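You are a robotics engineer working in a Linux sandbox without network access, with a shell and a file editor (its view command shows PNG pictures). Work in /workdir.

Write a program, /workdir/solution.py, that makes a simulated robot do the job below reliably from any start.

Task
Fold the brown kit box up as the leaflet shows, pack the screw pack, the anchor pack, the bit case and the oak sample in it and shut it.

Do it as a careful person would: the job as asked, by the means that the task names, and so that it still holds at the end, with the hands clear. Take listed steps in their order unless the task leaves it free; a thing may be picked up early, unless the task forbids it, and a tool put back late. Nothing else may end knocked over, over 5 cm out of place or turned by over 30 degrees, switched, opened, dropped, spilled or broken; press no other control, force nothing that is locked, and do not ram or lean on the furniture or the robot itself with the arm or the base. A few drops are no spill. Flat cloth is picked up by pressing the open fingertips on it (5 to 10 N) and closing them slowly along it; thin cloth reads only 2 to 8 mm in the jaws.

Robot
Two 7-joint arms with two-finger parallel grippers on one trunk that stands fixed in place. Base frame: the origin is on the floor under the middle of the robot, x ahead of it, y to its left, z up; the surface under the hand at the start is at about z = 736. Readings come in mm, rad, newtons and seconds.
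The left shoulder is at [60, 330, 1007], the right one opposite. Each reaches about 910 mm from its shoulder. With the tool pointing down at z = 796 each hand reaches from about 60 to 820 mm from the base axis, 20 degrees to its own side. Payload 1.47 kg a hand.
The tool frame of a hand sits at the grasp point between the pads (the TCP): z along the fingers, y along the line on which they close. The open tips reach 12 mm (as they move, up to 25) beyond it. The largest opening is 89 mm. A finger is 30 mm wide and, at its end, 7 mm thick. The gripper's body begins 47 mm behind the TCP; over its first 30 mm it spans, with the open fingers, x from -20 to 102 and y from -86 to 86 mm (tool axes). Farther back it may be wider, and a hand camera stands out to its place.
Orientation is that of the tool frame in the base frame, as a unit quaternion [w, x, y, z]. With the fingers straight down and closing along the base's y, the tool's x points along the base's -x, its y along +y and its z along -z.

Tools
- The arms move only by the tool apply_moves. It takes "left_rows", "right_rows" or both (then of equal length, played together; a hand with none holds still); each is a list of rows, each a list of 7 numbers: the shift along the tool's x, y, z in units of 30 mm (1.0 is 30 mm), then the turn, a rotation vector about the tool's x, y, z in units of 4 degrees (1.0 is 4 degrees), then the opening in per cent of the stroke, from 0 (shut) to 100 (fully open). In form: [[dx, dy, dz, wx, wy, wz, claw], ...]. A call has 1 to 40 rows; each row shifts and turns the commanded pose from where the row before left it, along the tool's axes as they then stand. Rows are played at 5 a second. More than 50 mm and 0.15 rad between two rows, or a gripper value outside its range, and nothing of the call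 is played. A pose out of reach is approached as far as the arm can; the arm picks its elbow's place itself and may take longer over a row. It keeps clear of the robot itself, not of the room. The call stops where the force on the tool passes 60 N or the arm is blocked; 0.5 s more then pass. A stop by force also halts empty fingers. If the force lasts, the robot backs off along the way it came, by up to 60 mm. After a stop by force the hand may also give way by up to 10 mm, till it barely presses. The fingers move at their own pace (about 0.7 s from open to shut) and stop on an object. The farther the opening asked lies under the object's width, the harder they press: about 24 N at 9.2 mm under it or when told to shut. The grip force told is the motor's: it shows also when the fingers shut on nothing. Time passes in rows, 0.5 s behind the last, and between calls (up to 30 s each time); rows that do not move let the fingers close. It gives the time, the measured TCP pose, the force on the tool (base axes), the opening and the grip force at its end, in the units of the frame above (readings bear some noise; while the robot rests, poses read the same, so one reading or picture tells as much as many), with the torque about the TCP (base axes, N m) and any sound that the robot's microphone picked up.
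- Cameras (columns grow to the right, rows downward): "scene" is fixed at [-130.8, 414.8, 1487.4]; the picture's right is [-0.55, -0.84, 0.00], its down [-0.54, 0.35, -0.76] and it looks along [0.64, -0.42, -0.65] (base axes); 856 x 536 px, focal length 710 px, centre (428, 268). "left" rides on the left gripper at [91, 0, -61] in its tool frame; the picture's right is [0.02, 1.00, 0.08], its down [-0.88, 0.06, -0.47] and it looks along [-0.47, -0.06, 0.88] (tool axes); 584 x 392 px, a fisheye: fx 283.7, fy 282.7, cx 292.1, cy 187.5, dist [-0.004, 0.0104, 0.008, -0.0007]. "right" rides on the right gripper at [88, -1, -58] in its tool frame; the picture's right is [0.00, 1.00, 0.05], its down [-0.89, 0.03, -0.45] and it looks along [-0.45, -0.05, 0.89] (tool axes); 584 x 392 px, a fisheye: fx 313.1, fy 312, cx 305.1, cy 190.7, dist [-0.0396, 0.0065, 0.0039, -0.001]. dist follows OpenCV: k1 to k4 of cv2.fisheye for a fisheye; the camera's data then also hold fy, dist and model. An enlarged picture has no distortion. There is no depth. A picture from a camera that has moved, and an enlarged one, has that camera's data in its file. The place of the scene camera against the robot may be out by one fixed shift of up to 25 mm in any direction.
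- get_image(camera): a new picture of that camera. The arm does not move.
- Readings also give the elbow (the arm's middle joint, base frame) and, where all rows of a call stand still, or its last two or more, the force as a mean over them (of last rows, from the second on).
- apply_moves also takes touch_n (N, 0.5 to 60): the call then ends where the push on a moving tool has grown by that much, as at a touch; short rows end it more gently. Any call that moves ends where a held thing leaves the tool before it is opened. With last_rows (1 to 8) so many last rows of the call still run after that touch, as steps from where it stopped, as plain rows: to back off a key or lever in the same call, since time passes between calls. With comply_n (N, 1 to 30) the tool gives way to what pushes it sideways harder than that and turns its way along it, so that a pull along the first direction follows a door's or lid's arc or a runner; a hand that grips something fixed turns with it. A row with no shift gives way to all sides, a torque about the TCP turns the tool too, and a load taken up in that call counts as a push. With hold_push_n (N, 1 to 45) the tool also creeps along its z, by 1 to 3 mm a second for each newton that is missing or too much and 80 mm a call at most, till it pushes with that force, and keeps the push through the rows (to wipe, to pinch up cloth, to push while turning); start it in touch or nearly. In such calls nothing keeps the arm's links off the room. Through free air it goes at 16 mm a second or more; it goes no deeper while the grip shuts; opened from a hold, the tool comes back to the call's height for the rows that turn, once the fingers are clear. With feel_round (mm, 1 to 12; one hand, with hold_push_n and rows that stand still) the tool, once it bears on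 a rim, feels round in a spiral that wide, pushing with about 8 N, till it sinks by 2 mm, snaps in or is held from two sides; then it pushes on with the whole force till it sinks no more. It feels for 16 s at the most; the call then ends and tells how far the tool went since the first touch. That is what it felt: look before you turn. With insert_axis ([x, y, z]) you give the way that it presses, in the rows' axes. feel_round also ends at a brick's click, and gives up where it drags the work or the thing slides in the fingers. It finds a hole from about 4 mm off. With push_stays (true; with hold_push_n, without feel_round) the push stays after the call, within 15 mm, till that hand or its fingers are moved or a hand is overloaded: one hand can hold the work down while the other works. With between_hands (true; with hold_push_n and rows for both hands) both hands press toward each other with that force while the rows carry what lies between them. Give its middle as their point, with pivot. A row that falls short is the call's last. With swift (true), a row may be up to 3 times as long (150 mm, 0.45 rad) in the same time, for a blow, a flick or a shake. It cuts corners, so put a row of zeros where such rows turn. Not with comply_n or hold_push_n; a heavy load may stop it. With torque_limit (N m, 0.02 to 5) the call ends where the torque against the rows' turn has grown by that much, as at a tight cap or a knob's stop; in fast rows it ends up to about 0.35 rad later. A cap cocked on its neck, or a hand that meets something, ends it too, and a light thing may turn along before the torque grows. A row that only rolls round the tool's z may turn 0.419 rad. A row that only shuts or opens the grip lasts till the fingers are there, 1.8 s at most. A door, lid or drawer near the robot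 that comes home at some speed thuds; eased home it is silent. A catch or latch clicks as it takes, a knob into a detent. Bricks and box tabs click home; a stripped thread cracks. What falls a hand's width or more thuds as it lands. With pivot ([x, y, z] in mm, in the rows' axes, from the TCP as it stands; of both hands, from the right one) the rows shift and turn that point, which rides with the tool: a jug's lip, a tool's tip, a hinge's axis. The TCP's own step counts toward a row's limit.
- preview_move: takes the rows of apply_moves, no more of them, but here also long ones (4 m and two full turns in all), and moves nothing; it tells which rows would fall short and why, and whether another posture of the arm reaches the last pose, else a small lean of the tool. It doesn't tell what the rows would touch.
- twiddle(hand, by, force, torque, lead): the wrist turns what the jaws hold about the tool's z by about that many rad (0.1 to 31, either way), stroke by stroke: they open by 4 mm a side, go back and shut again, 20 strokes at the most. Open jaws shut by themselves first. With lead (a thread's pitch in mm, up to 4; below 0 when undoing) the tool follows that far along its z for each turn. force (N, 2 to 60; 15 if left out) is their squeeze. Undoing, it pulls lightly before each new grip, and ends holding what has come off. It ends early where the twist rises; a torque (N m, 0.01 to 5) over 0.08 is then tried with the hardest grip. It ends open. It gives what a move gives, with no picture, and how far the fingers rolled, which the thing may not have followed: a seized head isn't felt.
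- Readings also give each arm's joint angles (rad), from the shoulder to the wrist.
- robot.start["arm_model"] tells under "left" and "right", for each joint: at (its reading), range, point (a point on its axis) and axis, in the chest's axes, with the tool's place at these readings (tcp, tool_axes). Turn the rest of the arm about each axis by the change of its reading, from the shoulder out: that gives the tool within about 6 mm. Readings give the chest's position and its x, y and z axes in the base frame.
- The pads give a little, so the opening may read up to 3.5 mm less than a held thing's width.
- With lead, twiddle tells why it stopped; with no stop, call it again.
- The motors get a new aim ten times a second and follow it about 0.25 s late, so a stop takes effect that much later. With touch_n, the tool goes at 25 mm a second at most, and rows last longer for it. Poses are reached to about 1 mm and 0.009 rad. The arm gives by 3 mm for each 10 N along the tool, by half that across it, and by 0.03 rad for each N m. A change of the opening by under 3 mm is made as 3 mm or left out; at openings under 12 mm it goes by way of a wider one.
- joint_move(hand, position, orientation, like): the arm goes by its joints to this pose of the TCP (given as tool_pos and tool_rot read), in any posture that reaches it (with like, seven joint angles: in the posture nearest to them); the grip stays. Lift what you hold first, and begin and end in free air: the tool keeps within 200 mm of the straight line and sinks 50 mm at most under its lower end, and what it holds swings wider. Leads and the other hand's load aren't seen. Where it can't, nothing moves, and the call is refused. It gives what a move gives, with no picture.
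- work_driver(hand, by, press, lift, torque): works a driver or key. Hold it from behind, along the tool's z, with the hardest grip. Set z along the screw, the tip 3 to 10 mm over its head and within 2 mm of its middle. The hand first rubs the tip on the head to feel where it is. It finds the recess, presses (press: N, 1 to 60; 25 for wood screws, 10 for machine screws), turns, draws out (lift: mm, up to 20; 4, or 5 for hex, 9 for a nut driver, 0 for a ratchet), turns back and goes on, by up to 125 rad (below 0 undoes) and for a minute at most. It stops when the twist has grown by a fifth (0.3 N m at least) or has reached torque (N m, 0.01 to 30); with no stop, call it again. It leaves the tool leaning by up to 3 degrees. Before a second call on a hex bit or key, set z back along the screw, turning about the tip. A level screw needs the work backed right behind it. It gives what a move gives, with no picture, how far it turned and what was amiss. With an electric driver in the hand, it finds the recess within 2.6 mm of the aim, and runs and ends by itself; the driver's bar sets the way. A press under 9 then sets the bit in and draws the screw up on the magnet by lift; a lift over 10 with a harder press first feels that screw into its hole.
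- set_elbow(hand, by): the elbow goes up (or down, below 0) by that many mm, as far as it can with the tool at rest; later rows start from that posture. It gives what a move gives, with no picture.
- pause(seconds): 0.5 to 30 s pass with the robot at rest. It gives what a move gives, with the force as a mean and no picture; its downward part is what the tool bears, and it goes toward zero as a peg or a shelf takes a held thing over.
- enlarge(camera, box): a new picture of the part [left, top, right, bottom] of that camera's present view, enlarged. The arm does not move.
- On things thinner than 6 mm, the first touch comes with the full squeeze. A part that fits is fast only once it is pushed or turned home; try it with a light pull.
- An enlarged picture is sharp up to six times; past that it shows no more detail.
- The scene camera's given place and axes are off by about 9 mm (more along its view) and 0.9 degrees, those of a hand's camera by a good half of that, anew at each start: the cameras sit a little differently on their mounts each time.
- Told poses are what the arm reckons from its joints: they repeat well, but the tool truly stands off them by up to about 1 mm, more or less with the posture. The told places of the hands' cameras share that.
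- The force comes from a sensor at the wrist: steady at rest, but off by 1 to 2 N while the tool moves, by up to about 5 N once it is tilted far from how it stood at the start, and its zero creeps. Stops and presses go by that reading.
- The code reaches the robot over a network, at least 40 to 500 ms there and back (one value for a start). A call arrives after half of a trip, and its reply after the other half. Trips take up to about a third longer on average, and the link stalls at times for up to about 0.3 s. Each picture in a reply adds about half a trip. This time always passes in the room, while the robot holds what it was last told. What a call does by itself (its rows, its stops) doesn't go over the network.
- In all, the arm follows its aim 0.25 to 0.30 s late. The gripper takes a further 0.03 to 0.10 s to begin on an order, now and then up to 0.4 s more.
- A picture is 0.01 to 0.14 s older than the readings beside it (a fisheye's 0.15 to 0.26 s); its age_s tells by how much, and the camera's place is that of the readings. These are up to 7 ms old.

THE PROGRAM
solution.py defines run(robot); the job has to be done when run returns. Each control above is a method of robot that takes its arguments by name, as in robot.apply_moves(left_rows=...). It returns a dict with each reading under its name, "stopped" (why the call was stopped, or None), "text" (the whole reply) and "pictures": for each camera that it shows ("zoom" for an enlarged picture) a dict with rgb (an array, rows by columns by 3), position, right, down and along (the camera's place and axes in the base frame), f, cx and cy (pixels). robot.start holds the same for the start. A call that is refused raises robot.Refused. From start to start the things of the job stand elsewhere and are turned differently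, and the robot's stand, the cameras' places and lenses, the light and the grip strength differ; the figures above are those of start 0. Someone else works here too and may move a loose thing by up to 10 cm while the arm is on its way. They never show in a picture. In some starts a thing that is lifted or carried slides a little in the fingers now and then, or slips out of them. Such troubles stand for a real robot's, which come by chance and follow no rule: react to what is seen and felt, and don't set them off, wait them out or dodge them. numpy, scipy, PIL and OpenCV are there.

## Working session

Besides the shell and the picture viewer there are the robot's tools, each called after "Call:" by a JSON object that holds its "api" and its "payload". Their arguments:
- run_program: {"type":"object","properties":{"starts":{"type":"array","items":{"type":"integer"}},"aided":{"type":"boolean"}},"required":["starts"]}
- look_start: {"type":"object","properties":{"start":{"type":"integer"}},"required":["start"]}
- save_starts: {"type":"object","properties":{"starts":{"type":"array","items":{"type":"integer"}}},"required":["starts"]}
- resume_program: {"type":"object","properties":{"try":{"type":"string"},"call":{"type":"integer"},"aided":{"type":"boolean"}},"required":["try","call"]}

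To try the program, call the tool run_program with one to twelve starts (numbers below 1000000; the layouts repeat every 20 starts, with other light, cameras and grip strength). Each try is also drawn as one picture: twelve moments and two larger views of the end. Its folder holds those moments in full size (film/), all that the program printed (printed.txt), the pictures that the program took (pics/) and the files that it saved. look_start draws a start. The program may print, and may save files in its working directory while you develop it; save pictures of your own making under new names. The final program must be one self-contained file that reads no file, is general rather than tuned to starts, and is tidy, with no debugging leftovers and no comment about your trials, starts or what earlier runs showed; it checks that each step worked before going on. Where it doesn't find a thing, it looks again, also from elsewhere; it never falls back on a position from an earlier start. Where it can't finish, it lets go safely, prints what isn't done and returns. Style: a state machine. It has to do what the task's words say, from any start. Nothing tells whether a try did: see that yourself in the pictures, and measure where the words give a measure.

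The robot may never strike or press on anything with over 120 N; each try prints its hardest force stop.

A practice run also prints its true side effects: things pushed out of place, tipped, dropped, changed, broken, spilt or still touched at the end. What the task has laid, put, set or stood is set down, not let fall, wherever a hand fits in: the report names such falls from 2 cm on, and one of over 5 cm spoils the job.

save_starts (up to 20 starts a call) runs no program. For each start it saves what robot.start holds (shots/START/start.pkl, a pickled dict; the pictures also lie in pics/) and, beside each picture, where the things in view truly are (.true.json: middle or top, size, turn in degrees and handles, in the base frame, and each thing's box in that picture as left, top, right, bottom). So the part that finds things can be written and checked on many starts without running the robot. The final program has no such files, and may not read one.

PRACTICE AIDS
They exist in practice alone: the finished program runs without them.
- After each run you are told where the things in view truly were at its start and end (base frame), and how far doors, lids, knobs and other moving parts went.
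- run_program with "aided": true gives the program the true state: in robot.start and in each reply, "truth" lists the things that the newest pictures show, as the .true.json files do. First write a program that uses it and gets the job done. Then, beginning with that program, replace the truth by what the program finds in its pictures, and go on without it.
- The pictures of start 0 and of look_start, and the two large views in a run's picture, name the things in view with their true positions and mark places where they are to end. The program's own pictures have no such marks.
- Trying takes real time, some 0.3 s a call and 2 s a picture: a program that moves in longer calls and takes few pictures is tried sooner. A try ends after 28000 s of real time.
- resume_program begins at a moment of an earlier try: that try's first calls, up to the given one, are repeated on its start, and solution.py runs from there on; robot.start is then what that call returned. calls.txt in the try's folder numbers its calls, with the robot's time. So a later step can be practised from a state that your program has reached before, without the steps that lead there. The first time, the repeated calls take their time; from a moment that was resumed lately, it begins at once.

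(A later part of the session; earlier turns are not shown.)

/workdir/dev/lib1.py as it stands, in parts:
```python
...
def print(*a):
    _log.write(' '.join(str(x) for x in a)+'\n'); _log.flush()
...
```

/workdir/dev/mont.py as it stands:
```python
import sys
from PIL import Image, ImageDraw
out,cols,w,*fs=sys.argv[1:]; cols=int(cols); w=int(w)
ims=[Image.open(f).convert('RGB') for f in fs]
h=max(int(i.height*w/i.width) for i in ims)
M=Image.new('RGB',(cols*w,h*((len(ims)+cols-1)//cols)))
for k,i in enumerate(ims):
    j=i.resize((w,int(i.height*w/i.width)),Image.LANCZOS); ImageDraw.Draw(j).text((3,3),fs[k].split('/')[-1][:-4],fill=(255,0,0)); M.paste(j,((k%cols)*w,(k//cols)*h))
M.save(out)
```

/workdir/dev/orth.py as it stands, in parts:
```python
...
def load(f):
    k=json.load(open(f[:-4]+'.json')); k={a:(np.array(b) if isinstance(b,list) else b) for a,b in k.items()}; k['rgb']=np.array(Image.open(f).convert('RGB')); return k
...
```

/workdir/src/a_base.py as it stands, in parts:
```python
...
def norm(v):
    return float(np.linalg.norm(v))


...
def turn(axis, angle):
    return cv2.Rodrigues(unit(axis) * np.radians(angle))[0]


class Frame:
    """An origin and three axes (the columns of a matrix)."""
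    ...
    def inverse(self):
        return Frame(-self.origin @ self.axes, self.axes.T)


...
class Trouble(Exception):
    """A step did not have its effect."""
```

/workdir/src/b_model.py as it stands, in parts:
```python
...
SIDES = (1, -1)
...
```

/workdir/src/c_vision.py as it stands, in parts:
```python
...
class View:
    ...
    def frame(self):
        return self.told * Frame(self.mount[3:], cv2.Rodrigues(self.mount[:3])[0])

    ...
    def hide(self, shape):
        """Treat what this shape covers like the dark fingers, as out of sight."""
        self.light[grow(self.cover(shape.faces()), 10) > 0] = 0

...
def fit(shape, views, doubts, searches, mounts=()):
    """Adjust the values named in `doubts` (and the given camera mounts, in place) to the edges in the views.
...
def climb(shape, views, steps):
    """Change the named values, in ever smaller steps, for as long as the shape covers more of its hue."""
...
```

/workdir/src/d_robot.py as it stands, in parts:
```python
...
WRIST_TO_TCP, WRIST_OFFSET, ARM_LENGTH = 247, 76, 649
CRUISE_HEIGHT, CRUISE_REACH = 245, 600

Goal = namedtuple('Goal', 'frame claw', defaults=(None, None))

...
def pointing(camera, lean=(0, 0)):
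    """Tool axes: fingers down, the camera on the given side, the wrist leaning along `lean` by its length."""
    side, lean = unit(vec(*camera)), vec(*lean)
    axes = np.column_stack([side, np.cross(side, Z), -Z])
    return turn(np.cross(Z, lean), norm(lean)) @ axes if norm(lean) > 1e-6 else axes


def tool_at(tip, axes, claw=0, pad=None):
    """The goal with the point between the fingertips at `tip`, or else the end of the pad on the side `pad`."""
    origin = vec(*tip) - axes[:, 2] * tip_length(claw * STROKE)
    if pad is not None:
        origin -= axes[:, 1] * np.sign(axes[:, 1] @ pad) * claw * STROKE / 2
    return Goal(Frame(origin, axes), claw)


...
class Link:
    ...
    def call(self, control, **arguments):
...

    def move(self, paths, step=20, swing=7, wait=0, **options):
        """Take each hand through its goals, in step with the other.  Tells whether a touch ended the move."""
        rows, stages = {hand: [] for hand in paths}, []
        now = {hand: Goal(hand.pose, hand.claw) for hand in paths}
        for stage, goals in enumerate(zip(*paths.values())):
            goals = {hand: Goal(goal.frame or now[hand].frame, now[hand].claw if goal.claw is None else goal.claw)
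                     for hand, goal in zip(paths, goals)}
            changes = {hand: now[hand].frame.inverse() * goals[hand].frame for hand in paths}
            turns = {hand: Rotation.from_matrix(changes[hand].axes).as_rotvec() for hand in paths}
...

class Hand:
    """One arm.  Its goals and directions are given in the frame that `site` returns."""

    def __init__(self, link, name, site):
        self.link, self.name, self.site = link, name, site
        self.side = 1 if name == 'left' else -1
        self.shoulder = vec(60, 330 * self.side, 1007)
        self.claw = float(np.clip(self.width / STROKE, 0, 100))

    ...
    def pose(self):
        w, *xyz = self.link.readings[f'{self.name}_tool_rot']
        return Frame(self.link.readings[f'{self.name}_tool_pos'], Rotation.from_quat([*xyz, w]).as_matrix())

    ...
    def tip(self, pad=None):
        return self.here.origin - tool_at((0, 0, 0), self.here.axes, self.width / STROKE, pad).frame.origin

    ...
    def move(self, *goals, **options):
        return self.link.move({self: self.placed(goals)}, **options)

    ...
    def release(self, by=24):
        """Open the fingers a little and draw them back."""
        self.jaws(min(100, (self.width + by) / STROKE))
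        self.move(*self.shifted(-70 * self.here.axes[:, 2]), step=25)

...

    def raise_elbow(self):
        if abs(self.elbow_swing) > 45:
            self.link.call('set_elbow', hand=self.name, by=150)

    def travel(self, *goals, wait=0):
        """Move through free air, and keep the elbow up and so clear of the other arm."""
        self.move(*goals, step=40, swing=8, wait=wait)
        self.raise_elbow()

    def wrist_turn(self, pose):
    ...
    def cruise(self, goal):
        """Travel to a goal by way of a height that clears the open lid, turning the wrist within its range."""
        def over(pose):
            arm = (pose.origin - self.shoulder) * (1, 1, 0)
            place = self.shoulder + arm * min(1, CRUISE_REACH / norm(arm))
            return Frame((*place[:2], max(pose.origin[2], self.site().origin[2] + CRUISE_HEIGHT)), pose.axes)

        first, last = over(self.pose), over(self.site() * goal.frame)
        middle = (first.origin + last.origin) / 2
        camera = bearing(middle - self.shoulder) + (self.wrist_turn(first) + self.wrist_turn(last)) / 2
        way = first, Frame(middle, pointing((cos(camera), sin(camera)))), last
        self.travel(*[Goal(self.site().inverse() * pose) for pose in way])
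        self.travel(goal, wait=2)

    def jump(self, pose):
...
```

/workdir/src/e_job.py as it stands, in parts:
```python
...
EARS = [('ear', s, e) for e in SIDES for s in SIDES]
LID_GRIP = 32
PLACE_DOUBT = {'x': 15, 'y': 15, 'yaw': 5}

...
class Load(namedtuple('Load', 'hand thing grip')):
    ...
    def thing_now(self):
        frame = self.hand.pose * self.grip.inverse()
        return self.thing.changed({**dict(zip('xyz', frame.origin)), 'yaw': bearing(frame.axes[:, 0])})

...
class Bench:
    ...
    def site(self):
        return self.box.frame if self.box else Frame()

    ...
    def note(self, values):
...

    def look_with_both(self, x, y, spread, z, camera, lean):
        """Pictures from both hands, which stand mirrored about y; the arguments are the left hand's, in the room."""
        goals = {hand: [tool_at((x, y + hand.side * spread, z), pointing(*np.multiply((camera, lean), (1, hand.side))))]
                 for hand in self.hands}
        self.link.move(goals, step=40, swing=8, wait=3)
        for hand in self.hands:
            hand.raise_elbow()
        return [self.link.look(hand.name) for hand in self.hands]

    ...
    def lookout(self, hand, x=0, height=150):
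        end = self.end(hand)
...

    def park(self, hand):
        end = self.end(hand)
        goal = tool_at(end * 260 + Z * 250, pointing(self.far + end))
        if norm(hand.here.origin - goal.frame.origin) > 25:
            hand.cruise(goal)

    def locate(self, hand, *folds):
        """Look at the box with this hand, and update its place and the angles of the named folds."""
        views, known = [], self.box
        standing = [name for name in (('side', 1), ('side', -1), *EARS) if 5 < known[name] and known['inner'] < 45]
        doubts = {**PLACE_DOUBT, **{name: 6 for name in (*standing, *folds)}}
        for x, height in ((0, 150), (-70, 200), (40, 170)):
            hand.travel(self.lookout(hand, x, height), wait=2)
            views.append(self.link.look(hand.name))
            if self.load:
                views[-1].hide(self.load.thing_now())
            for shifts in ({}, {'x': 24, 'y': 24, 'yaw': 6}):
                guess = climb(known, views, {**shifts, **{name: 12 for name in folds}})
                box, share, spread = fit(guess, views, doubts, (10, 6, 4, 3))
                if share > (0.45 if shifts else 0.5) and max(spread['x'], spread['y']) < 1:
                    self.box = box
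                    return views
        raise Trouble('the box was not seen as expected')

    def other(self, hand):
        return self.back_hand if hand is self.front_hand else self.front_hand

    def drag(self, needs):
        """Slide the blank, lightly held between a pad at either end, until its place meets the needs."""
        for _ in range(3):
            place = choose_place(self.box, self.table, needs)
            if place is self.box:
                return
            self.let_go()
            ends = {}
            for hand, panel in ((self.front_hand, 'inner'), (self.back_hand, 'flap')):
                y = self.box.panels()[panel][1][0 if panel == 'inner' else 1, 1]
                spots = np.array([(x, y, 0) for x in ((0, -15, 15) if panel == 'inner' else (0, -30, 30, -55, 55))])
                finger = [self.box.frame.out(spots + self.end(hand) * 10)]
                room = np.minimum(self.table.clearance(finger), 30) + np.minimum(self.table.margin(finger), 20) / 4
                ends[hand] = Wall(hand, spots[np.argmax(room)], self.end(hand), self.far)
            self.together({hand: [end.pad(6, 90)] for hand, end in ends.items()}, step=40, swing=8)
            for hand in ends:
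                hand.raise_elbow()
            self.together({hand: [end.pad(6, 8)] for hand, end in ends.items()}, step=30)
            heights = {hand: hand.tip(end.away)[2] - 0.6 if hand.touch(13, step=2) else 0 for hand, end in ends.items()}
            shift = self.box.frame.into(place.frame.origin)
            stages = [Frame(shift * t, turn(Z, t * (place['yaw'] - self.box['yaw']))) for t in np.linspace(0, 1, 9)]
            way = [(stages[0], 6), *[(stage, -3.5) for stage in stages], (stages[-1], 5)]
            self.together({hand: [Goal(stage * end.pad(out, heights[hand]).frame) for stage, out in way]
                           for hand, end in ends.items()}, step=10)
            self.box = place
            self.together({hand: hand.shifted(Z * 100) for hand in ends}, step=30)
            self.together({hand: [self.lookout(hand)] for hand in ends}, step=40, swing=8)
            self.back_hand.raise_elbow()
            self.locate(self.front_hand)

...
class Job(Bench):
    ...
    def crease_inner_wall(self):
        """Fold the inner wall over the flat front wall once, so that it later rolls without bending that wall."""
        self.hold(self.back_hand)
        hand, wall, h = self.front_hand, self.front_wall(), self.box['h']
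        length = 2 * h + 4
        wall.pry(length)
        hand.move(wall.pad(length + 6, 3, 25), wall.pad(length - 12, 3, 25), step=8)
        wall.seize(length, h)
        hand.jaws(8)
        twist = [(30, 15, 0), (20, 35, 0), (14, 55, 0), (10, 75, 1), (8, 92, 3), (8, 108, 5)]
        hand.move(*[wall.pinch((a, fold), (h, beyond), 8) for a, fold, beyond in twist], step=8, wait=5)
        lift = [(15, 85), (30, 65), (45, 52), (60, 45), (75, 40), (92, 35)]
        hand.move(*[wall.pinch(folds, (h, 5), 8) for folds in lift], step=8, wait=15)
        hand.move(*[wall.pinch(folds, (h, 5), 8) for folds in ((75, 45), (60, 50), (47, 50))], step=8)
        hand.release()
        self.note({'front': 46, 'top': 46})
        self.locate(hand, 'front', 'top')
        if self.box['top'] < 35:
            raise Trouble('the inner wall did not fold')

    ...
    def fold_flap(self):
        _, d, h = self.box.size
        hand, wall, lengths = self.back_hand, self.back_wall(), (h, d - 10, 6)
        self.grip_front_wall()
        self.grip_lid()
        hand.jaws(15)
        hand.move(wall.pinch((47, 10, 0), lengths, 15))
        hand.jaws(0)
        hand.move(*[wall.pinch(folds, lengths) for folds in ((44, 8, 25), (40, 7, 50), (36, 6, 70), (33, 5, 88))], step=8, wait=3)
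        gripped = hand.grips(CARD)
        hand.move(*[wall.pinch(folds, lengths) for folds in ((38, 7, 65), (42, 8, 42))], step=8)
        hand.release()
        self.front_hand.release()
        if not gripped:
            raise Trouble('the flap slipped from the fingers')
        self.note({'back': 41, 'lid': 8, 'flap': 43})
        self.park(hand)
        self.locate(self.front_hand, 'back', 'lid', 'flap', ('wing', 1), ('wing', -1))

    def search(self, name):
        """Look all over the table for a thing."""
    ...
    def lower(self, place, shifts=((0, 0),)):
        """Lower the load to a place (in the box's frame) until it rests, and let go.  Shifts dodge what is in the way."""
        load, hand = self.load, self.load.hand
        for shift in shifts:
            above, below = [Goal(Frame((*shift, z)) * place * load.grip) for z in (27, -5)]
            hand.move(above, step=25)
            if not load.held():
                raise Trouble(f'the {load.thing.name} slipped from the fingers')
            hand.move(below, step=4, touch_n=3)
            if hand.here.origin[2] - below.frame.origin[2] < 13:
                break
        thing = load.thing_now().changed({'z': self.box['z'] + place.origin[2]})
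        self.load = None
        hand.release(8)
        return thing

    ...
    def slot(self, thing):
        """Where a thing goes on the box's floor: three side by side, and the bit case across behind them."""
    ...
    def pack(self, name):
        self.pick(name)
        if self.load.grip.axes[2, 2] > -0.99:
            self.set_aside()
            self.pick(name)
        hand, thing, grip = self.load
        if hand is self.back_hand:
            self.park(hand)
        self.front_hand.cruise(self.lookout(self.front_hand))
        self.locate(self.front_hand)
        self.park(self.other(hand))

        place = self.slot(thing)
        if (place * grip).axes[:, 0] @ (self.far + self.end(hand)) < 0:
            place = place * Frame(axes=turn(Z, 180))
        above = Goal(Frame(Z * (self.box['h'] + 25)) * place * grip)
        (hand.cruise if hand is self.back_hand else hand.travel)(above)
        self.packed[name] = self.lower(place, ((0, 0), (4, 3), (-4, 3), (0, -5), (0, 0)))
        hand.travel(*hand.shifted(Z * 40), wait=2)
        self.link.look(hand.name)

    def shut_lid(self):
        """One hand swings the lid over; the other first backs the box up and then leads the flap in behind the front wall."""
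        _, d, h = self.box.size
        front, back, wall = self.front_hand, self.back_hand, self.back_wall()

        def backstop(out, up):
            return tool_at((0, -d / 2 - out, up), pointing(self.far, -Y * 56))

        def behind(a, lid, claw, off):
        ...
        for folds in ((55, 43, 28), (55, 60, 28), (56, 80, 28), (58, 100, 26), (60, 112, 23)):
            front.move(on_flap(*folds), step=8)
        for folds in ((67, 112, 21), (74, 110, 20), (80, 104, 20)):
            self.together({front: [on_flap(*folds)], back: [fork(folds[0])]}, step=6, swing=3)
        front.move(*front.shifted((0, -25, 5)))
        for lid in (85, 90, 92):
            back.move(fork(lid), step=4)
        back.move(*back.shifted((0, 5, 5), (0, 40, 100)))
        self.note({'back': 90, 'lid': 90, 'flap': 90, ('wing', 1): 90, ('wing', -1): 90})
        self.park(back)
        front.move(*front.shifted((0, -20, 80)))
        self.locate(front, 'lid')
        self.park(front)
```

```bash
cd /workdir && dev/s . . 150 | sed -n '/pick:26/,$p' | grep -v "elbow\|get_image E\|cruise:11"
```

```text
279 pick:26 B [-326.3 359.3 9.7] f[0 1 0] w48 E[-2 2 -1]0 
280 pick:34 B [-312. 381.7 52.4] f[0 0 -1] w48 E[-2 2 -1]0 scr[-312 382 51]58/0 
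282 cruise:12 B [-220.2 477.6 60.2] f[0 0 -1] w48 E[-2 2 -1]0 scr[-221 478 59]59/0 
283 lower:5 B [-221.3 477. 37.7] f[0 0 -1] w48 E[-2 2 -1]0 scr[-222 477 36]58/0 
284 lower:8 B [-221.9 476.3 9.9] f[0 0 0] w48 E[-2 2 -1]0 scr[-222 477 8]59/0 
285 release:2 B [-220.7 476.4 11.2] f[0 0 0] w57 E[-2 2 -1]0 
286 release:3 B [-200.6 510. 69.5] f[0 0 0] w57 E[-2 2 -1]0 
288 cruise:12 B [-222. 475.8 146.5] f[0 0 0] w89 E[-2 2 -1]0 
 fit oak share 1.00 size 67x41 true [70.0, 44.0] err [0.8 -1.4] 0
 fit scr share 1.00 size 75x49 true [76.0, 49.0] err [0.7 -0.2] 0
 fit anc share 0.47 size 65x44 true [71.0, 47.0] err [15.2 2.7] 85
290 pick:19 B [-221.6 477.1 61.4] f[0 0 0] w89 E[-2 2 -1]0 
 fit scr share 1.00 size 75x48 true [76.0, 49.0] err [0.3 -0.3] 0
292 pick:23 B [-221.4 476.9 38.9] f[0 0 0] w89 E[-2 2 -1]0 
293 pick:24 B [-221.6 477.4 16.4] f[0 0 0] w89 E[-2 2 -1]0 
294 pick:26 B [-221.7 476.8 5.3] f[0 0 0] w48 E[-2 2 -1]0 
295 pick:34 B [-220.9 476.6 56.5] f[0 0 -1] w48 E[-2 2 -1]0 scr[-222 476 59]59/0 
297 cruise:12 B [0.1 259.9 251.2] f[0 0 -1] w48 E[-2 2 -1]0 
300 cruise:12 F [-0.1 -124.7 149.8] f[0 1 0] w0 E[-2 2 -1]0 
301 locate:6 F [-0.2 -124.7 150. ] f[-1 1 0] w0 E[-2 2 -1]0 
 fit share 0.57 sp 0.21 at [439.2 75.4 182. ] 
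305 cruise:12 F [0.1 -259.8 250.6] f[-1 1 0] w0 el-72 E[-2 2 -1]0 
308 cruise:12 B [58. -16.7 87.4] f[0 0 -1] w48 E[-2 2 -1]0 scr[58 -19 90]89/0 
309 lower:5 B [57.4 -16.5 36.5] f[0 0 -1] w48 E[-2 2 -1]0 scr[58 -18 39]-90/1 
310 lower:8 B [57.2 -16.7 8.7] f[0 0 0] w48 E[-2 2 -1]0 scr[58 -18 11]-90/0 
311 release:2 B [56.9 -16.6 10.1] f[0 0 0] w57 E[-2 1 -1]0 
312 release:3 B [57.2 -16.7 80.7] f[0 0 0] w57 E[-2 1 -1]0 
313 pack:18 B [57.2 -16.6 120.1] f[0 0 0] w57 E[-2 1 -1]0 
314 pack:19 get_image rfe=90 E[-2 1 -1]0 
== pack_anchor call 314 t 593 E[-2 1 -1]0 bw=37 fw=90 iw=91 lbe=88 lf=44 lfe=90 llw=93 ls=90 rbe=88 rfe=90 rlw=94 rs=89 wt=88
316 cruise:12 B [0.1 259.5 250.1] f[0 0 0] w0 E[-2 1 -1]0 
319 cruise:12 F [-25.1 -344.5 146.8] f[-1 1 0] w89 E[-2 1 -1]0 
 fit bit share 0.76 size 111x25 true [107.0, 27.0] err [-4.2 0. ] -0
 fit anc share 0.71 size 70x45 true [71.0, 47.0] err [0.5 -0.5] -0
321 pick:19 F [-24.7 -344.7 61.7] f[-1 1 0] w89 E[-2 1 -1]0 
 fit anc share 0.69 size 70x46 true [71.0, 47.0] err [0.9 -0.1] -1
323 pick:23 F [-24.6 -344.5 38.6] f[-1 1 0] w89 E[-2 1 -1]0 
324 pick:24 F [-24.9 -344.4 17.4] f[-1 1 0] w89 el54 E[-2 1 -1]0 
325 pick:26 F [-24.8 -344.3 6.6] f[-1 1 0] w47 el54 E[-2 1 -1]0 
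326 pick:34 F [-24.9 -345.4 56.5] f[-1 1 -1] w47 E[-2 1 -1]0 anc[-26 -345 59]17/0 
329 cruise:12 F [0.2 -125.6 151. ] f[-1 1 -1] w47 E[-2 1 -1]0 anc[0 -127 153]-90/8 
330 locate:6 F [0.5 -124.8 150.6] f[-1 1 -1] w47 E[-2 1 -1]0 
 fit share 0.41 sp 0.34 at [441.2 74.5 181.5] 
 fit share 0.44 sp 0.28 at [442. 75.2 181.5] 
332 locate:6 F [69. -125. 201.9] f[-1 1 -1] w47 el-78 E[-2 1 -1]0 anc[69 -126 204]-90/8 
 fit share 0.56 sp 0.20 at [439. 74.7 182.5] 
335 pack:16 F [-57.8 -16.9 88.9] f[-1 1 -1] w47 E[-2 1 -1]-1 anc[-58 -17 91]89/1 
336 lower:5 F [-57.9 -16.9 35.6] f[-1 1 -1] w47 el53 E[-2 1 -1]-1 anc[-58 -17 38]89/1 
337 lower:8 F [-58.2 -16.9 9.8] f[-1 1 0] w47 el55 E[-2 1 -1]-1 anc[-58 -17 12]89/0 
338 release:2 F [-58.2 -16.9 11.1] f[-1 1 0] w56 el55 E[-2 1 -1]-1 
339 release:3 F [-58.1 -16.8 80.1] f[-1 1 0] w56 E[-2 1 -1]-1 
340 pack:18 F [-57.8 -16. 120.1] f[-1 1 0] w56 E[-2 1 -1]-1 
== pack_bit call 341 t 631 E[-2 1 -1]-1 bw=37 fw=90 iw=91 lbe=88 lf=44 lfe=90 llw=93 ls=90 rbe=88 rfe=90 rlw=94 rs=89 wt=88
343 cruise:12 F [-120.5 -232.7 149. ] f[-1 1 0] w89 E[-2 1 -1]-1 
 fit bit share 0.87 size 105x26 true [107.0, 27.0] err [-1.1 0.5] -0
 fit anc share 0.32 size 66x44 true [71.0, 47.0] err [-279.2 -187.4] 3
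345 pick:19 F [-120.5 -233.2 63.8] f[-1 1 0] w89 el61 E[-2 1 -1]-1 
 fit bit share 0.87 size 105x26 true [107.0, 27.0] err [-0.4 0.3] -1
347 pick:23 F [-120.5 -232.2 40.4] f[-1 1 0] w89 el69 E[-2 1 -1]-1 
348 pick:24 F [-122.5 -232.6 19.2] f[-1 1 0] w89 el74 E[-2 1 -1]-1 
349 pick:26 F [-122.7 -232.7 6.7] f[-1 1 0] w27 el74 E[-2 1 -1]-1 
350 pick:34 F [-120.5 -232.8 55.7] f[-1 2 0] w27 el59 E[-2 1 -1]-1 bit[-119 -233 58]-19/1 
353 cruise:12 F [-0. -125.6 149.4] f[-1 1 0] w27 E[-2 1 -1]-1 bit[0 -123 152]-90/8 
354 locate:6 F [-0.6 -124.2 149.3] f[-1 1 0] w27 E[-2 1 -1]-1 
 fit share 0.56 sp 0.26 at [439.2 75.6 182.2] 
356 pack:16 F [0.6 49.2 86.9] f[-1 1 0] w27 E[-2 2 -1]-0 bit[2 50 89]-0/0 
357 lower:5 F [-0.4 48.2 36.6] f[-1 2 0] w27 el51 E[-2 2 -1]-0 bit[1 49 39]-0/0 
358 lower:8 F [-0.9 48.9 9.8] f[0 1 0] w27 el55 E[-2 2 -1]-0 bit[1 50 12]-0/0 
359 release:2 F [-0.9 48.9 10.2] f[-1 1 0] w35 el55 E[-2 2 -1]-0 
360 release:3 F [-0.9 48.5 80.5] f[-1 2 0] w35 E[-2 2 -1]-0 
361 pack:18 F [-1. 48.9 120.2] f[-1 1 0] w35 E[-2 2 -1]-0 
== pack_oak call 362 t 663 E[-2 2 -1]-0 bw=37 fw=90 iw=91 lbe=88 lf=44 lfe=90 llw=93 ls=90 rbe=88 rfe=90 rlw=94 rs=89 wt=88
365 cruise:12 F [0.2 -259.7 250.1] f[-1 2 0] w0 E[-2 2 -1]-0 
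367 cruise:12 B [-135.4 359.3 148.9] f[0 0 0] w89 E[-2 2 -1]-0 
 fit oak share 1.00 size 68x43 true [70.0, 44.0] err [0.7 -0.3] 0
370 cruise:12 B [-158.8 364.7 147.5] f[0 0 0] w89 E[-2 2 -1]-0 
 fit oak share 0.00 size 70x44 true [70.0, 44.0] err [-202.8 -46.1] -43
 fit oak share 0.97 size 68x43 true [70.0, 44.0] err [0.7 -1. ] 1
 fit anc share 0.41 size 66x44 true [71.0, 47.0] err [157.4 -169.4] 1
372 pick:19 B [-158.5 364.4 62.5] f[0 0 0] w89 E[-2 2 -1]-0 
 fit oak share 1.00 size 67x43 true [70.0, 44.0] err [1. -0.7] 0
374 pick:23 B [-159.3 364.9 39.6] f[-1 0 0] w89 E[-2 2 -1]-0 
375 pick:24 B [-158.5 365.2 17.4] f[0 0 0] w89 E[-2 2 -1]-0 
376 pick:26 B [-158.5 365.3 6.2] f[0 0 0] w44 E[-2 2 -1]-0 
377 pick:34 B [-158.2 364.9 56. ] f[0 0 -1] w44 E[-2 2 -1]-0 oak[-158 365 58]-30/0 
379 cruise:12 B [-0.1 260.1 251.1] f[0 0 -1] w44 E[-2 2 -1]-0 
382 cruise:12 F [0.3 -125.2 150. ] f[-1 1 0] w0 E[-2 2 -1]-0 
383 locate:6 F [-0.2 -124.8 149.3] f[-1 1 0] w0 E[-2 2 -1]-0 
 fit share 0.59 sp 0.26 at [441.8 74.5 181.1] 
387 cruise:12 F [-0.3 -259.4 250.2] f[-1 1 0] w0 el-72 E[1 0 -1]1 
390 cruise:12 B [-1.3 -16.8 87.7] f[0 0 -1] w44 E[1 0 -1]1 oak[-2 -18 90]90/0 
391 lower:5 B [-0.8 -16.7 37. ] f[0 0 -1] w44 E[1 0 -1]1 oak[-1 -18 39]90/0 
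392 lower:8 B [-0.9 -17.3 14.4] f[0 1 1] w44 E[1 0 -1]1 oak[-1 -19 17]90/0 
393 release:2 B [-0.5 -17.6 15.4] f[0 0 0] w52 E[1 0 -1]1 anc[-58 -18 12]90/0 oak[-1 -19 11]90/0 
394 release:3 B [-0.1 -17.4 85.6] f[0 0 0] w52 E[1 0 -1]1 
395 pack:18 B [0.5 -17.7 125.4] f[0 0 0] w52 E[1 0 -1]1 
== shut_lid call 396 t 713 E[1 0 -1]1 bw=37 fw=90 iw=91 lbe=88 lf=44 lfe=90 llw=93 ls=90 rbe=88 rfe=90 rlw=94 rs=89 wt=88
398 cruise:12 B [0. 259.2 249.8] f[0 0 0] w0 E[1 0 -1]1 
399 locate:6 F [0.1 -125.5 149.6] f[-1 1 0] w0 E[1 0 -1]1 
 fit share 0.60 sp 0.26 at [441.7 75. 181.2] 
401 shut_lid:20 F [0.5 -102.5 45.3] f[-1 1 0] w0 el-219 E[1 1 -1]1 REM the left forearm leant on something, up to 25 N stops so far: 1 stopped in row 
!! TROUBLE shut_lid a move was stopped (stopped in row 15 (left hand): the arm was blocked (forearm on something outside); the commanded pose is now t
== END call 403 t 724 E[1 1 -1]1 bw=37 fw=90 iw=91 lbe=88 lf=44 lfe=90 llw=93 ls=90 rbe=88 rfe=90 rlw=94 rs=89 wt=88
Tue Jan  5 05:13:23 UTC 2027
```

View /workdir/runs/057_start100/film.png

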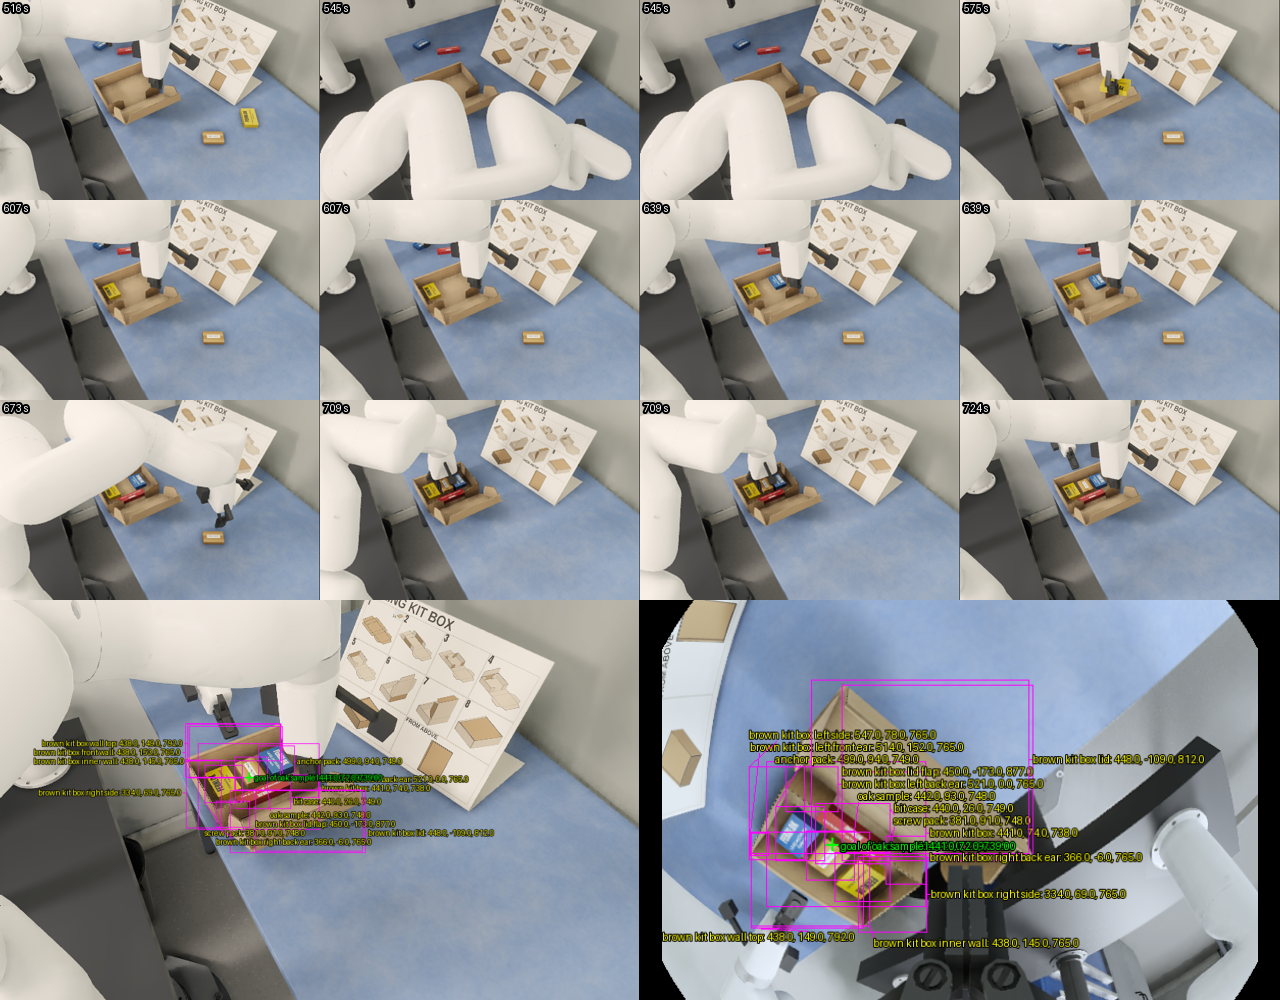

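```bash
cd /workdir && grep -n "^39[5-9]\|^40[0-3]\|^26[89]\|^27[01]" runs/057_start100/log.txt | cut -c1-330; ls runs/057_start100/pics | grep png | tr '\n' ' '; cat dev/kin.py
```

```text
2:268 cruise:11 F [-0.4 -259.7 249.5] f[-1 1 0] w0 el-116 bw=37 fw=90 iw=91 lbe=88 lf=44 llw=93 rbe=88 rlw=94 wt=88 E[-2 2 -1]0 
3:269 cruise:11 elbow -62 22 E[-2 2 -1]0 
4:270 cruise:12 F [0.2 -260.3 250.7] f[-1 1 0] w0 el-61 E[-2 2 -1]0 
5:271 cruise:12 elbow -29 22 E[-2 2 -1]0 
157:395 pack:18 B [0.5 -17.7 125.4] f[0 0 0] w52 E[1 0 -1]1 
158:396 pack:19 get_image E[1 0 -1]1 
160:397 cruise:11 B [-1.9 260.3 252.6] f[0 0 0] w52 E[1 0 -1]1 
161:398 cruise:12 B [0. 259.2 249.8] f[0 0 0] w0 E[1 0 -1]1 
162:399 locate:6 F [0.1 -125.5 149.6] f[-1 1 0] w0 E[1 0 -1]1 
163:400 locate:7 get_image E[1 0 -1]1 
165:401 shut_lid:20 F [0.5 -102.5 45.3] f[-1 1 0] w0 el-219 E[1 1 -1]1 REM the left forearm leant on something, up to 25 N stops so far: 1 stopped in row 15 (left hand): the arm was blocked (forearm on something outside); the
167:402 state:10 get_image E[1 1 -1]1 
168:403 state:10 get_image E[1 1 -1]1 
315_left.png 322_right.png 324_right.png 338_right.png 340_right.png 352_left.png 364_right.png 370_left.png 372_left.png 382_left.png 385_left.png 392_left.png 395_left.png 398_left.png 407_left.png 414_left.png 421_right.png 424_right.png 426_right.png 437_left.png 450_right.png 454_left.png 456_left.png 457_right.png class Kin:
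    def __init__(s,m,chest_p,chest_R):
        s.q0=np.array(m['at']); s.lim=np.array(m['range']); C=np.array(chest_R).T; c=np.array(chest_p)
        s.P=np.array(m['point'])@C.T+c; s.A=np.array([unit(a) for a in m['axis']])@C.T
        s.tcp=C@np.array(m['tcp'])+c; s.R0=C@np.array(m['tool_axes']).T
    def fk(s,q):
        R=np.eye(3); t=np.zeros(3); P=np.zeros((7,3)); A=np.zeros((7,3))
        Rs=Rot.from_rotvec(s.A*(np.asarray(q)-s.q0)[:,None]).as_matrix()
        for i in range(7):
            P[i]=R@s.P[i]+t; A[i]=R@s.A[i]
            t=t+R@(s.P[i]-Rs[i]@s.P[i]); R=R@Rs[i]
        return R@s.tcp+t,R@s.R0,P,A
    def ik(s,p,R,q,it=60):
        q=np.array(q,float)
        for _ in range(it):
            pp,RR,P,A=s.fk(q)
            e=np.r_[(p-pp)/300,Rot.from_matrix(R@RR.T).as_rotvec()]
            if np.abs(e).max()<1e-3: break
            J=np.r_[np.cross(A,pp-P).T/300,A.T]
            d=J.T@np.linalg.solve(J@J.T+1e-3*np.eye(6),e)
            q=q+d*min(1,0.4/np.abs(d).max())
        return q,np.abs(e).max()
    def natural(s,p,R):
        w=np.asarray(p)-R[:,2]*250-s.P[0]; sg=s.A[0][2]
        q=np.array([sg*np.arctan2(w[1],w[0]),0.2,0,1.5,0,1.2,0])
        _,RR,_,A=s.fk(q); x=R[:,0]
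        q[6]=np.arctan2(np.cross(RR[:,0],x)@A[6],RR[:,0]@x)
        q,e=s.ik(p,R,q); q[6]=(q[6]+np.pi)%(2*np.pi)-np.pi
        return q,e
```

```bash
cd /workdir && python3 - <<'E'
import pickle,numpy as np
from scipy.spatial.transform import Rotation as Rot
exec(open('src/a_base.py').read()); exec(open('dev/kin.py').read())
np.set_printoptions(precision=2,suppress=True,linewidth=200)
st=pickle.load(open('shots/0/start.pkl','rb'))
m=st['arm_model']['left']; print(np.array(m['range']).T); print(np.array(m['at'])); print(np.array(m['point'])); print(np.array(m['axis']))
print(st['left_elbow'])
E
python3 dev/mont.py dev/v.png 2 640 runs/057_start100/pics/456_left.png runs/057_start100/pics/457_right.png runs/057_start100/pics/450_right.png runs/057_start100/pics/454_left.png
```

```text
[[-3.05 -2.02 -3.05 -0.05 -3.05 -1.66 -3.05]
 [ 3.05  2.06  3.05  3.16  3.05  3.11  3.05]]
[ 1.6  -0.72 -1.09  2.08 -0.63  1.47 -2.44]
[[ 60.  330.    0. ]
 [ 60.  330.    0. ]
 [ 65.5 524.1 219.4]
 [111.5 504.7 235.4]
 [405.3 314.4 263.6]
 [405.3 314.4 263.6]
 [463.4 264.9 166.8]]
[[ 0.    0.   -1.  ]
 [ 1.   -0.03  0.  ]
 [-0.02 -0.66 -0.75]
 [ 0.48  0.65 -0.59]
 [-0.76  0.65  0.1 ]
 [ 0.65  0.76 -0.  ]
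 [-0.    0.    1.  ]]
[112.0, 504.9, 1242.1]
```

View /workdir/dev/v.png

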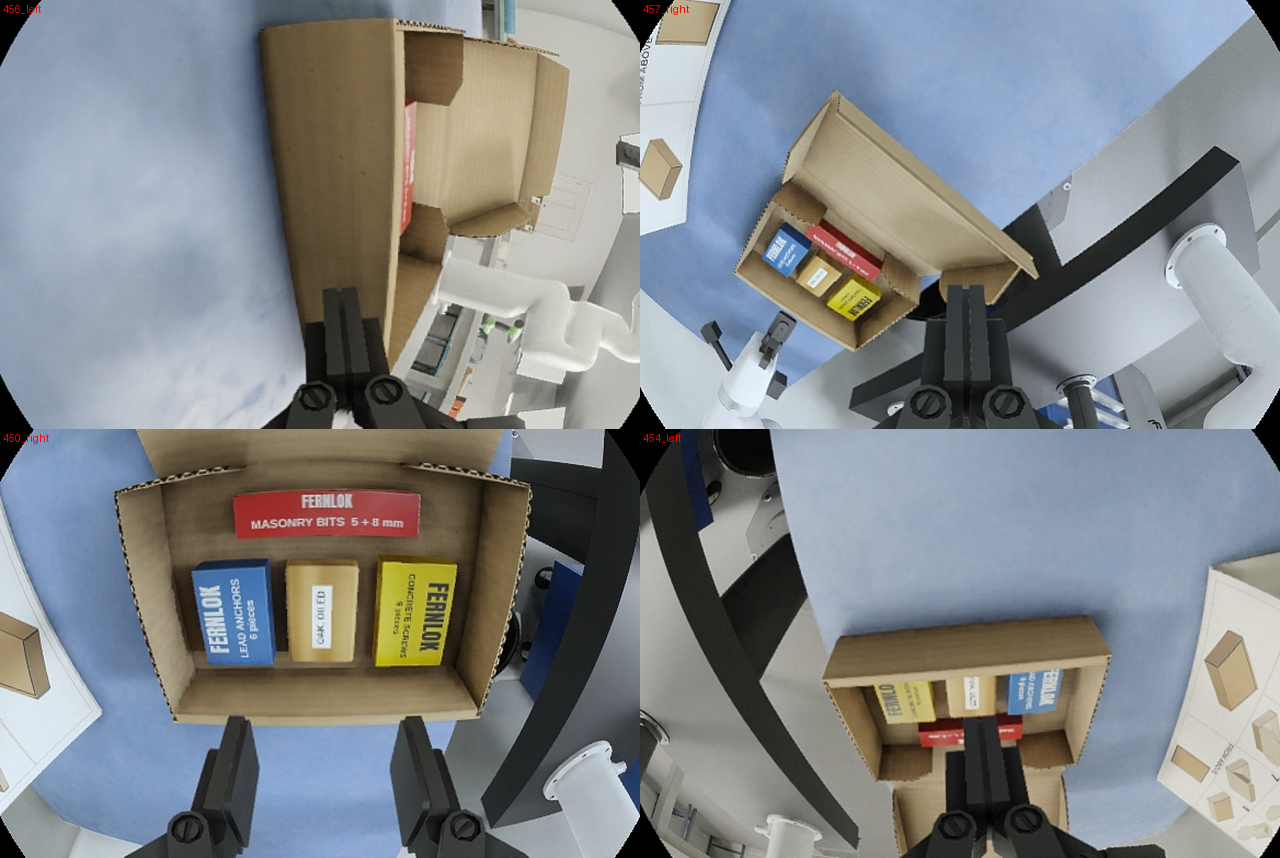

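```bash
cd /workdir && python3 - <<'E'
p='src/d_robot.py'; s=open(p).read()
a=s.index("    def move(self, paths, step=20"); b=s.index("class Hand:")
s=s[:a]+'''    def move(self, paths, step=20, swing=7, wait=0, elbow=150, **options):
        """Take each hand through its goals, in step with the other.  Tells whether a touch ended the move.

        Long turns are made in parts, and an elbow that has swung aside by more than `elbow` is raised after each."""
        rows, stages = {hand: [] for hand in paths}, []
        now = {hand: Goal(hand.pose, hand.claw) for hand in paths}
        for stage, goals in enumerate(zip(*paths.values())):
            goals = {hand: Goal(goal.frame or now[hand].frame, now[hand].claw if goal.claw is None else goal.claw)
                     for hand, goal in zip(paths, goals)}
            changes = {hand: now[hand].frame.inverse() * goals[hand].frame for hand in paths}
            turns = {hand: Rotation.from_matrix(changes[hand].axes).as_rotvec() for hand in paths}
            count = int(max(max(norm(changes[hand].origin) / step, np.degrees(norm(turns[hand])) / swing)
                            for hand in paths)) + 1
            for hand in paths:
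                for i in range(count):
                    shift = changes[hand].origin @ cv2.Rodrigues(turns[hand] * i / count)[0] / count
                    claw = np.interp(i + 1, (0, count), (now[hand].claw, goals[hand].claw))
                    rows[hand].append([*shift / 30, *np.degrees(turns[hand]) / count / 4, np.clip(claw, 0, 100)])
            stages += [stage] * count
            now = goals
        stages += stages[-1:] * wait
        rows = {hand: np.array(rows[hand] + [[0] * 6 + [now[hand].claw]] * wait, float) for hand in paths}

        turning = 4 * np.max([np.linalg.norm(rows[hand][:, 3:6], axis=1) for hand in paths], axis=0)
        first = 0
        while first < len(stages):
            end = first + min(40, int(np.sum(np.cumsum(turning[first:]) < 48)))
            reply = self.call('apply_moves', **{f'{hand.name}_rows': rows[hand][first:end].tolist() for hand in paths}, **options)
            stop, row = reply['stopped'], re.search(r'stopped in row (\\d+)', reply['text'])
            first = min(end, first + int(row[1])) if stop and row else end
            for hand in paths:
                hand.claw = float(rows[hand][first - 1, 6])
            if stop and 'left the tool' in stop:
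                rest = {hand: goals[stages[first - 1]:] for hand, goals in paths.items()}
                return self.move(rest, step, swing, wait, elbow, **options)
            if stop and 'as was asked' in stop:
                return True
            if stop:
                raise Trouble(f'a move was stopped ({stop})')
            for hand in paths:
                hand.raise_elbow(np.inf if options else elbow)
        for hand in paths:
            miss = norm(hand.pose.origin - now[hand].frame.origin)
            if 'hold_push_n' not in options and miss > 16 + 0.5 * norm(hand.force):
                raise Trouble(f'the {hand.name} hand fell {miss:.0f} mm short')
        return False


'''+s[b:]
s=s.replace('''    def raise_elbow(self):
        if abs(self.elbow_swing) > 45:
            self.link.call('set_elbow', hand=self.name, by=150)
''','''    def raise_elbow(self, limit):
        for _ in range(2):
            if abs(self.elbow_swing) > limit:
                self.link.call('set_elbow', hand=self.name, by=150)
''')
s=s.replace('''        """Move through free air, and keep the elbow up and so clear of the other arm."""
        self.move(*goals, step=40, swing=8, wait=wait)
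        self.raise_elbow()
''','''        self.move(*goals, wait=wait, **FREE_AIR)
''')
s=s.replace("CRUISE_HEIGHT, CRUISE_REACH = 245, 600\n","CRUISE_HEIGHT, CRUISE_REACH = 245, 600\nFREE_AIR = {'step': 40, 'swing': 8, 'elbow': 60}\n")
s=s.replace('''        self.travel(*[Goal(self.site().inverse() * pose) for pose in way])
        self.travel(goal, wait=2)
''','''        self.travel(*[Goal(self.site().inverse() * pose) for pose in way], goal, wait=2)
''')
open(p,'w').write(s)

p='src/e_job.py'; s=open(p).read()
s=s.replace('''        self.link.move(goals, step=40, swing=8, wait=3)
        for hand in self.hands:
            hand.raise_elbow()
''','''        self.link.move(goals, wait=3, **FREE_AIR)
''')
s=s.replace('''step=40, swing=8)
            for hand in ends:
                hand.raise_elbow()
''','''**FREE_AIR)
''').replace('''step=40, swing=8)
            self.back_hand.raise_elbow()
''','''**FREE_AIR)
''').replace("        hand.release()\n        hand.raise_elbow()\n","        hand.release()\n")
a=s.index("    def park(self, hand):"); b=s.index("    def other(self, hand):")
s=s[:a]+'''    def parked(self, hand):
        return norm(hand.tip() - self.end(hand) * PARK[0] - Z * PARK[1]) < 25

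    def park(self, hand):
        if not self.parked(hand):
            hand.cruise(tool_at(self.end(hand) * PARK[0] + Z * PARK[1], pointing(self.far + self.end(hand))))

    def look(self, hand):
        view = self.link.look(hand.name)
        if self.load:
            view.hide(self.load.thing_now())
        return view

    def recognise(self, views, folds=()):
        """Update the box's place and the angles of its loose folds, above all the named ones; tells whether it was seen."""
        known = self.box
        loose = [name for name in (*EARS, *SIDE_WALLS) if known[name] > 5 and known['inner'] < 45] + LID_PARTS * (known['back'] > 5)
        doubts = {**PLACE_DOUBT, **{name: 6 for name in (*loose, *folds)}}
        for shifts in ({}, {'x': 24, 'y': 24, 'yaw': 6}):
            guess = climb(known, views, {**shifts, **{name: 12 for name in folds}})
            box, share, spread = fit(guess, views, doubts, (10, 6, 4, 3))
            if share > (0.45 if shifts else 0.5) and max(spread['x'], spread['y']) < 1:
                self.box = box
                return True
        return False

    def locate(self, hand, *folds):
        """Look at the box with this hand, from several places if need be."""
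        views = [self.look(self.other(hand))] if self.parked(self.other(hand)) else []
        for x, height in ((0, 150), (-70, 200), (40, 170)):
            hand.travel(self.lookout(hand, x, height), wait=2)
            views.append(self.look(hand))
            if self.recognise(views, folds):
                return
        raise Trouble('the box was not seen as expected')

'''+s[b:]
s=s.replace("LID_PARTS * (known['back'] > 5)","(LID_PARTS if known['back'] > 5 else [])").replace("known['inner'] < 45] + (LID_PARTS if known['back'] > 5 else [])","known['inner'] < 45]\n        loose += LID_PARTS if known['back'] > 5 else []")
s=s.replace("LID_GRIP = 32\n","SIDE_WALLS, WINGS = [[(part, s) for s in SIDES] for part in ('side', 'wing')]\nLID_PARTS = ['back', 'lid', 'flap', *WINGS]\nLID_GRIP = 32\nPARK = 260, 250\n")
s=s.replace("        self.locate(self.front_hand, 'back', 'lid', 'flap', ('wing', 1), ('wing', -1))","        self.locate(self.front_hand)").replace("self.note({'back': 41, 'lid': 8, 'flap': 43})","self.note({'back': 39, 'lid': 3, 'flap': 43})")
a=s.index("        if hand is self.back_hand:\n            self.park(hand)\n        self.front_hand.cruise"); b=s.index("    def shut_lid(self):")
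s=s[:a]+'''        place = self.slot(thing)
        if (place * grip).axes[:, 0] @ (self.far + self.end(hand)) < 0:
            place = place * Frame(axes=turn(Z, 180))
        hand.cruise(Goal(Frame(Z * 140 - place.origin) * place * grip))
        if not self.recognise([self.look(each) for each in self.hands]):
            self.park(self.back_hand)
            self.locate(self.front_hand)
            self.park(self.other(hand))
            hand.cruise(Goal(Frame(Z * 140) * place * grip))
        hand.travel(Goal(Frame(Z * (self.box['h'] + 20)) * place * grip))
        self.packed[name] = self.lower(place, ((0, 0), (4, 3), (-4, 3), (0, -5), (0, 0)))

'''+s[b:]
s=s.replace("self.note({'back': 90, 'lid': 90, 'flap': 90, ('wing', 1): 90, ('wing', -1): 90})","self.note({name: 90 for name in LID_PARTS})")
s=s.replace("hand.move(below, step=4, touch_n=3)","hand.move(below, step=4, touch_n=4)")
open(p,'w').write(s)
E
grep -n "raise_elbow" src/*.py; dev/b from=057_start100:pack_oak
```

```text
src/d_robot.py:103:                hand.raise_elbow(np.inf if options else elbow)
src/d_robot.py:182:    def raise_elbow(self, limit):
resume runs/057_start100 call 362
```

Call:
{"api": "resume_program", "payload": {"try": "057_start100", "call": 362, "aided": true}}

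```text
start 100: the program ran to its end; ended at 765 s after 67 calls; force stops 0; side effects: none; picture: runs/058_start100/film.png
truly, at the start (base frame, mm): brown kit box middle [477.0, 32.0, 738.0], turned 141.0 degrees; screw pack middle [778.0, -273.0, 745.0], turned 60.0 degrees; brown kit box inside top [476.0, 31.0, 739.0], turned 141.0 degrees; anchor pack middle [453.0, 421.0, 746.0], turned -161.0 degrees; bit case middle [550.0, 312.0, 746.0], turned 163.0 degrees; oak sample middle [588.0, -276.0, 745.0], turned -9.0 degrees; brown kit box left lid wing middle [439.0, -208.0, 738.0], turned to 0.0 degrees (shut 90.0, open 0.0); brown kit box left back ear middle [513.0, -134.0, 738.0], turned to 0.0 degrees (shut 90.0, open 0.0); brown kit box back wall middle [410.0, -50.0, 738.0], turned to -0.0 degrees (shut 90.0, open 0.0); brown kit box lid middle [346.0, -127.0, 738.0], turned to -0.0 degrees (shut 90.0, open 0.0); brown kit box left side middle [580.0, -53.0, 738.0], turned to 0.0 degrees (shut 90.0, open 0.0); brown kit box lid flap middle [285.0, -202.0, 738.0], turned to 0.0 degrees (shut 90.0, open 0.0); brown kit box right lid wing middle [249.0, -52.0, 738.0], turned to 0.0 degrees (shut 90.0, open 0.0); brown kit box right front ear middle [442.0, 198.0, 738.0], turned to -0.0 degrees (shut 90.0, open 0.0); brown kit box right back ear middle [308.0, 35.0, 738.0], turned to 0.0 degrees (shut 90.0, open 0.0); brown kit box right side middle [374.0, 116.0, 738.0], turned to 0.0 degrees (shut 90.0, open 0.0)
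truly, at the end (base frame, mm): brown kit box wall top middle [438.0, 150.0, 792.0], turned to 87.9 degrees (shut 90.0, open 0.0); brown kit box back wall middle [443.0, -6.0, 765.0], turned to 87.7 degrees (shut 90.0, open 0.0); brown kit box front wall middle [438.0, 153.0, 765.0], turned to 89.5 degrees (shut 90.0, open 0.0); brown kit box inner wall middle [438.0, 146.0, 765.0], turned to 91.3 degrees (shut 90.0, open 0.0); brown kit box lid flap middle [438.0, 142.0, 766.0], turned to 86.4 degrees (shut 90.0, open 0.0); brown kit box lid middle [441.0, 67.0, 790.0], turned to 93.4 degrees (shut 90.0, open 0.0); brown kit box right lid wing middle [340.0, 67.0, 769.0], turned to 94.3 degrees (shut 90.0, open 0.0); brown kit box right side middle [334.0, 71.0, 765.0], turned to 89.4 degrees (shut 90.0, open 0.0); brown kit box left side middle [547.0, 78.0, 765.0], turned to 89.9 degrees (shut 90.0, open 0.0)
truly, parts that move: brown kit box left lid wing turns from 90 (shut) to 0 (open) degrees: 0 at the start, 0 to 93.1 on the way, 93.1 at the end; brown kit box left back ear turns from 90 (shut) to 0 (open) degrees: 0 at the start, 0 to 90.1 on the way, 89.5 at the end; brown kit box back wall turns from 90 (shut) to 0 (open) degrees: -0 at the start, -0 to 90.5 on the way, 87.7 at the end; brown kit box lid turns from 90 (shut) to 0 (open) degrees: -0 at the start, -0.2 to 93.4 on the way, 93.4 at the end; brown kit box left side turns from 90 (shut) to 0 (open) degrees: 0 at the start, 0 to 89.9 on the way, 89.9 at the end; brown kit box lid flap turns from 90 (shut) to 0 (open) degrees: 0 at the start, 0 to 103.7 on the way, 86.4 at the end; brown kit box right lid wing turns from 90 (shut) to 0 (open) degrees: 0 at the start, 0 to 94.4 on the way, 94.3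 at the end; brown kit box right front ear turns from 90 (shut) to 0 (open) degrees: -0 at the start, -0 to -0 on the way, -0 at the end
```

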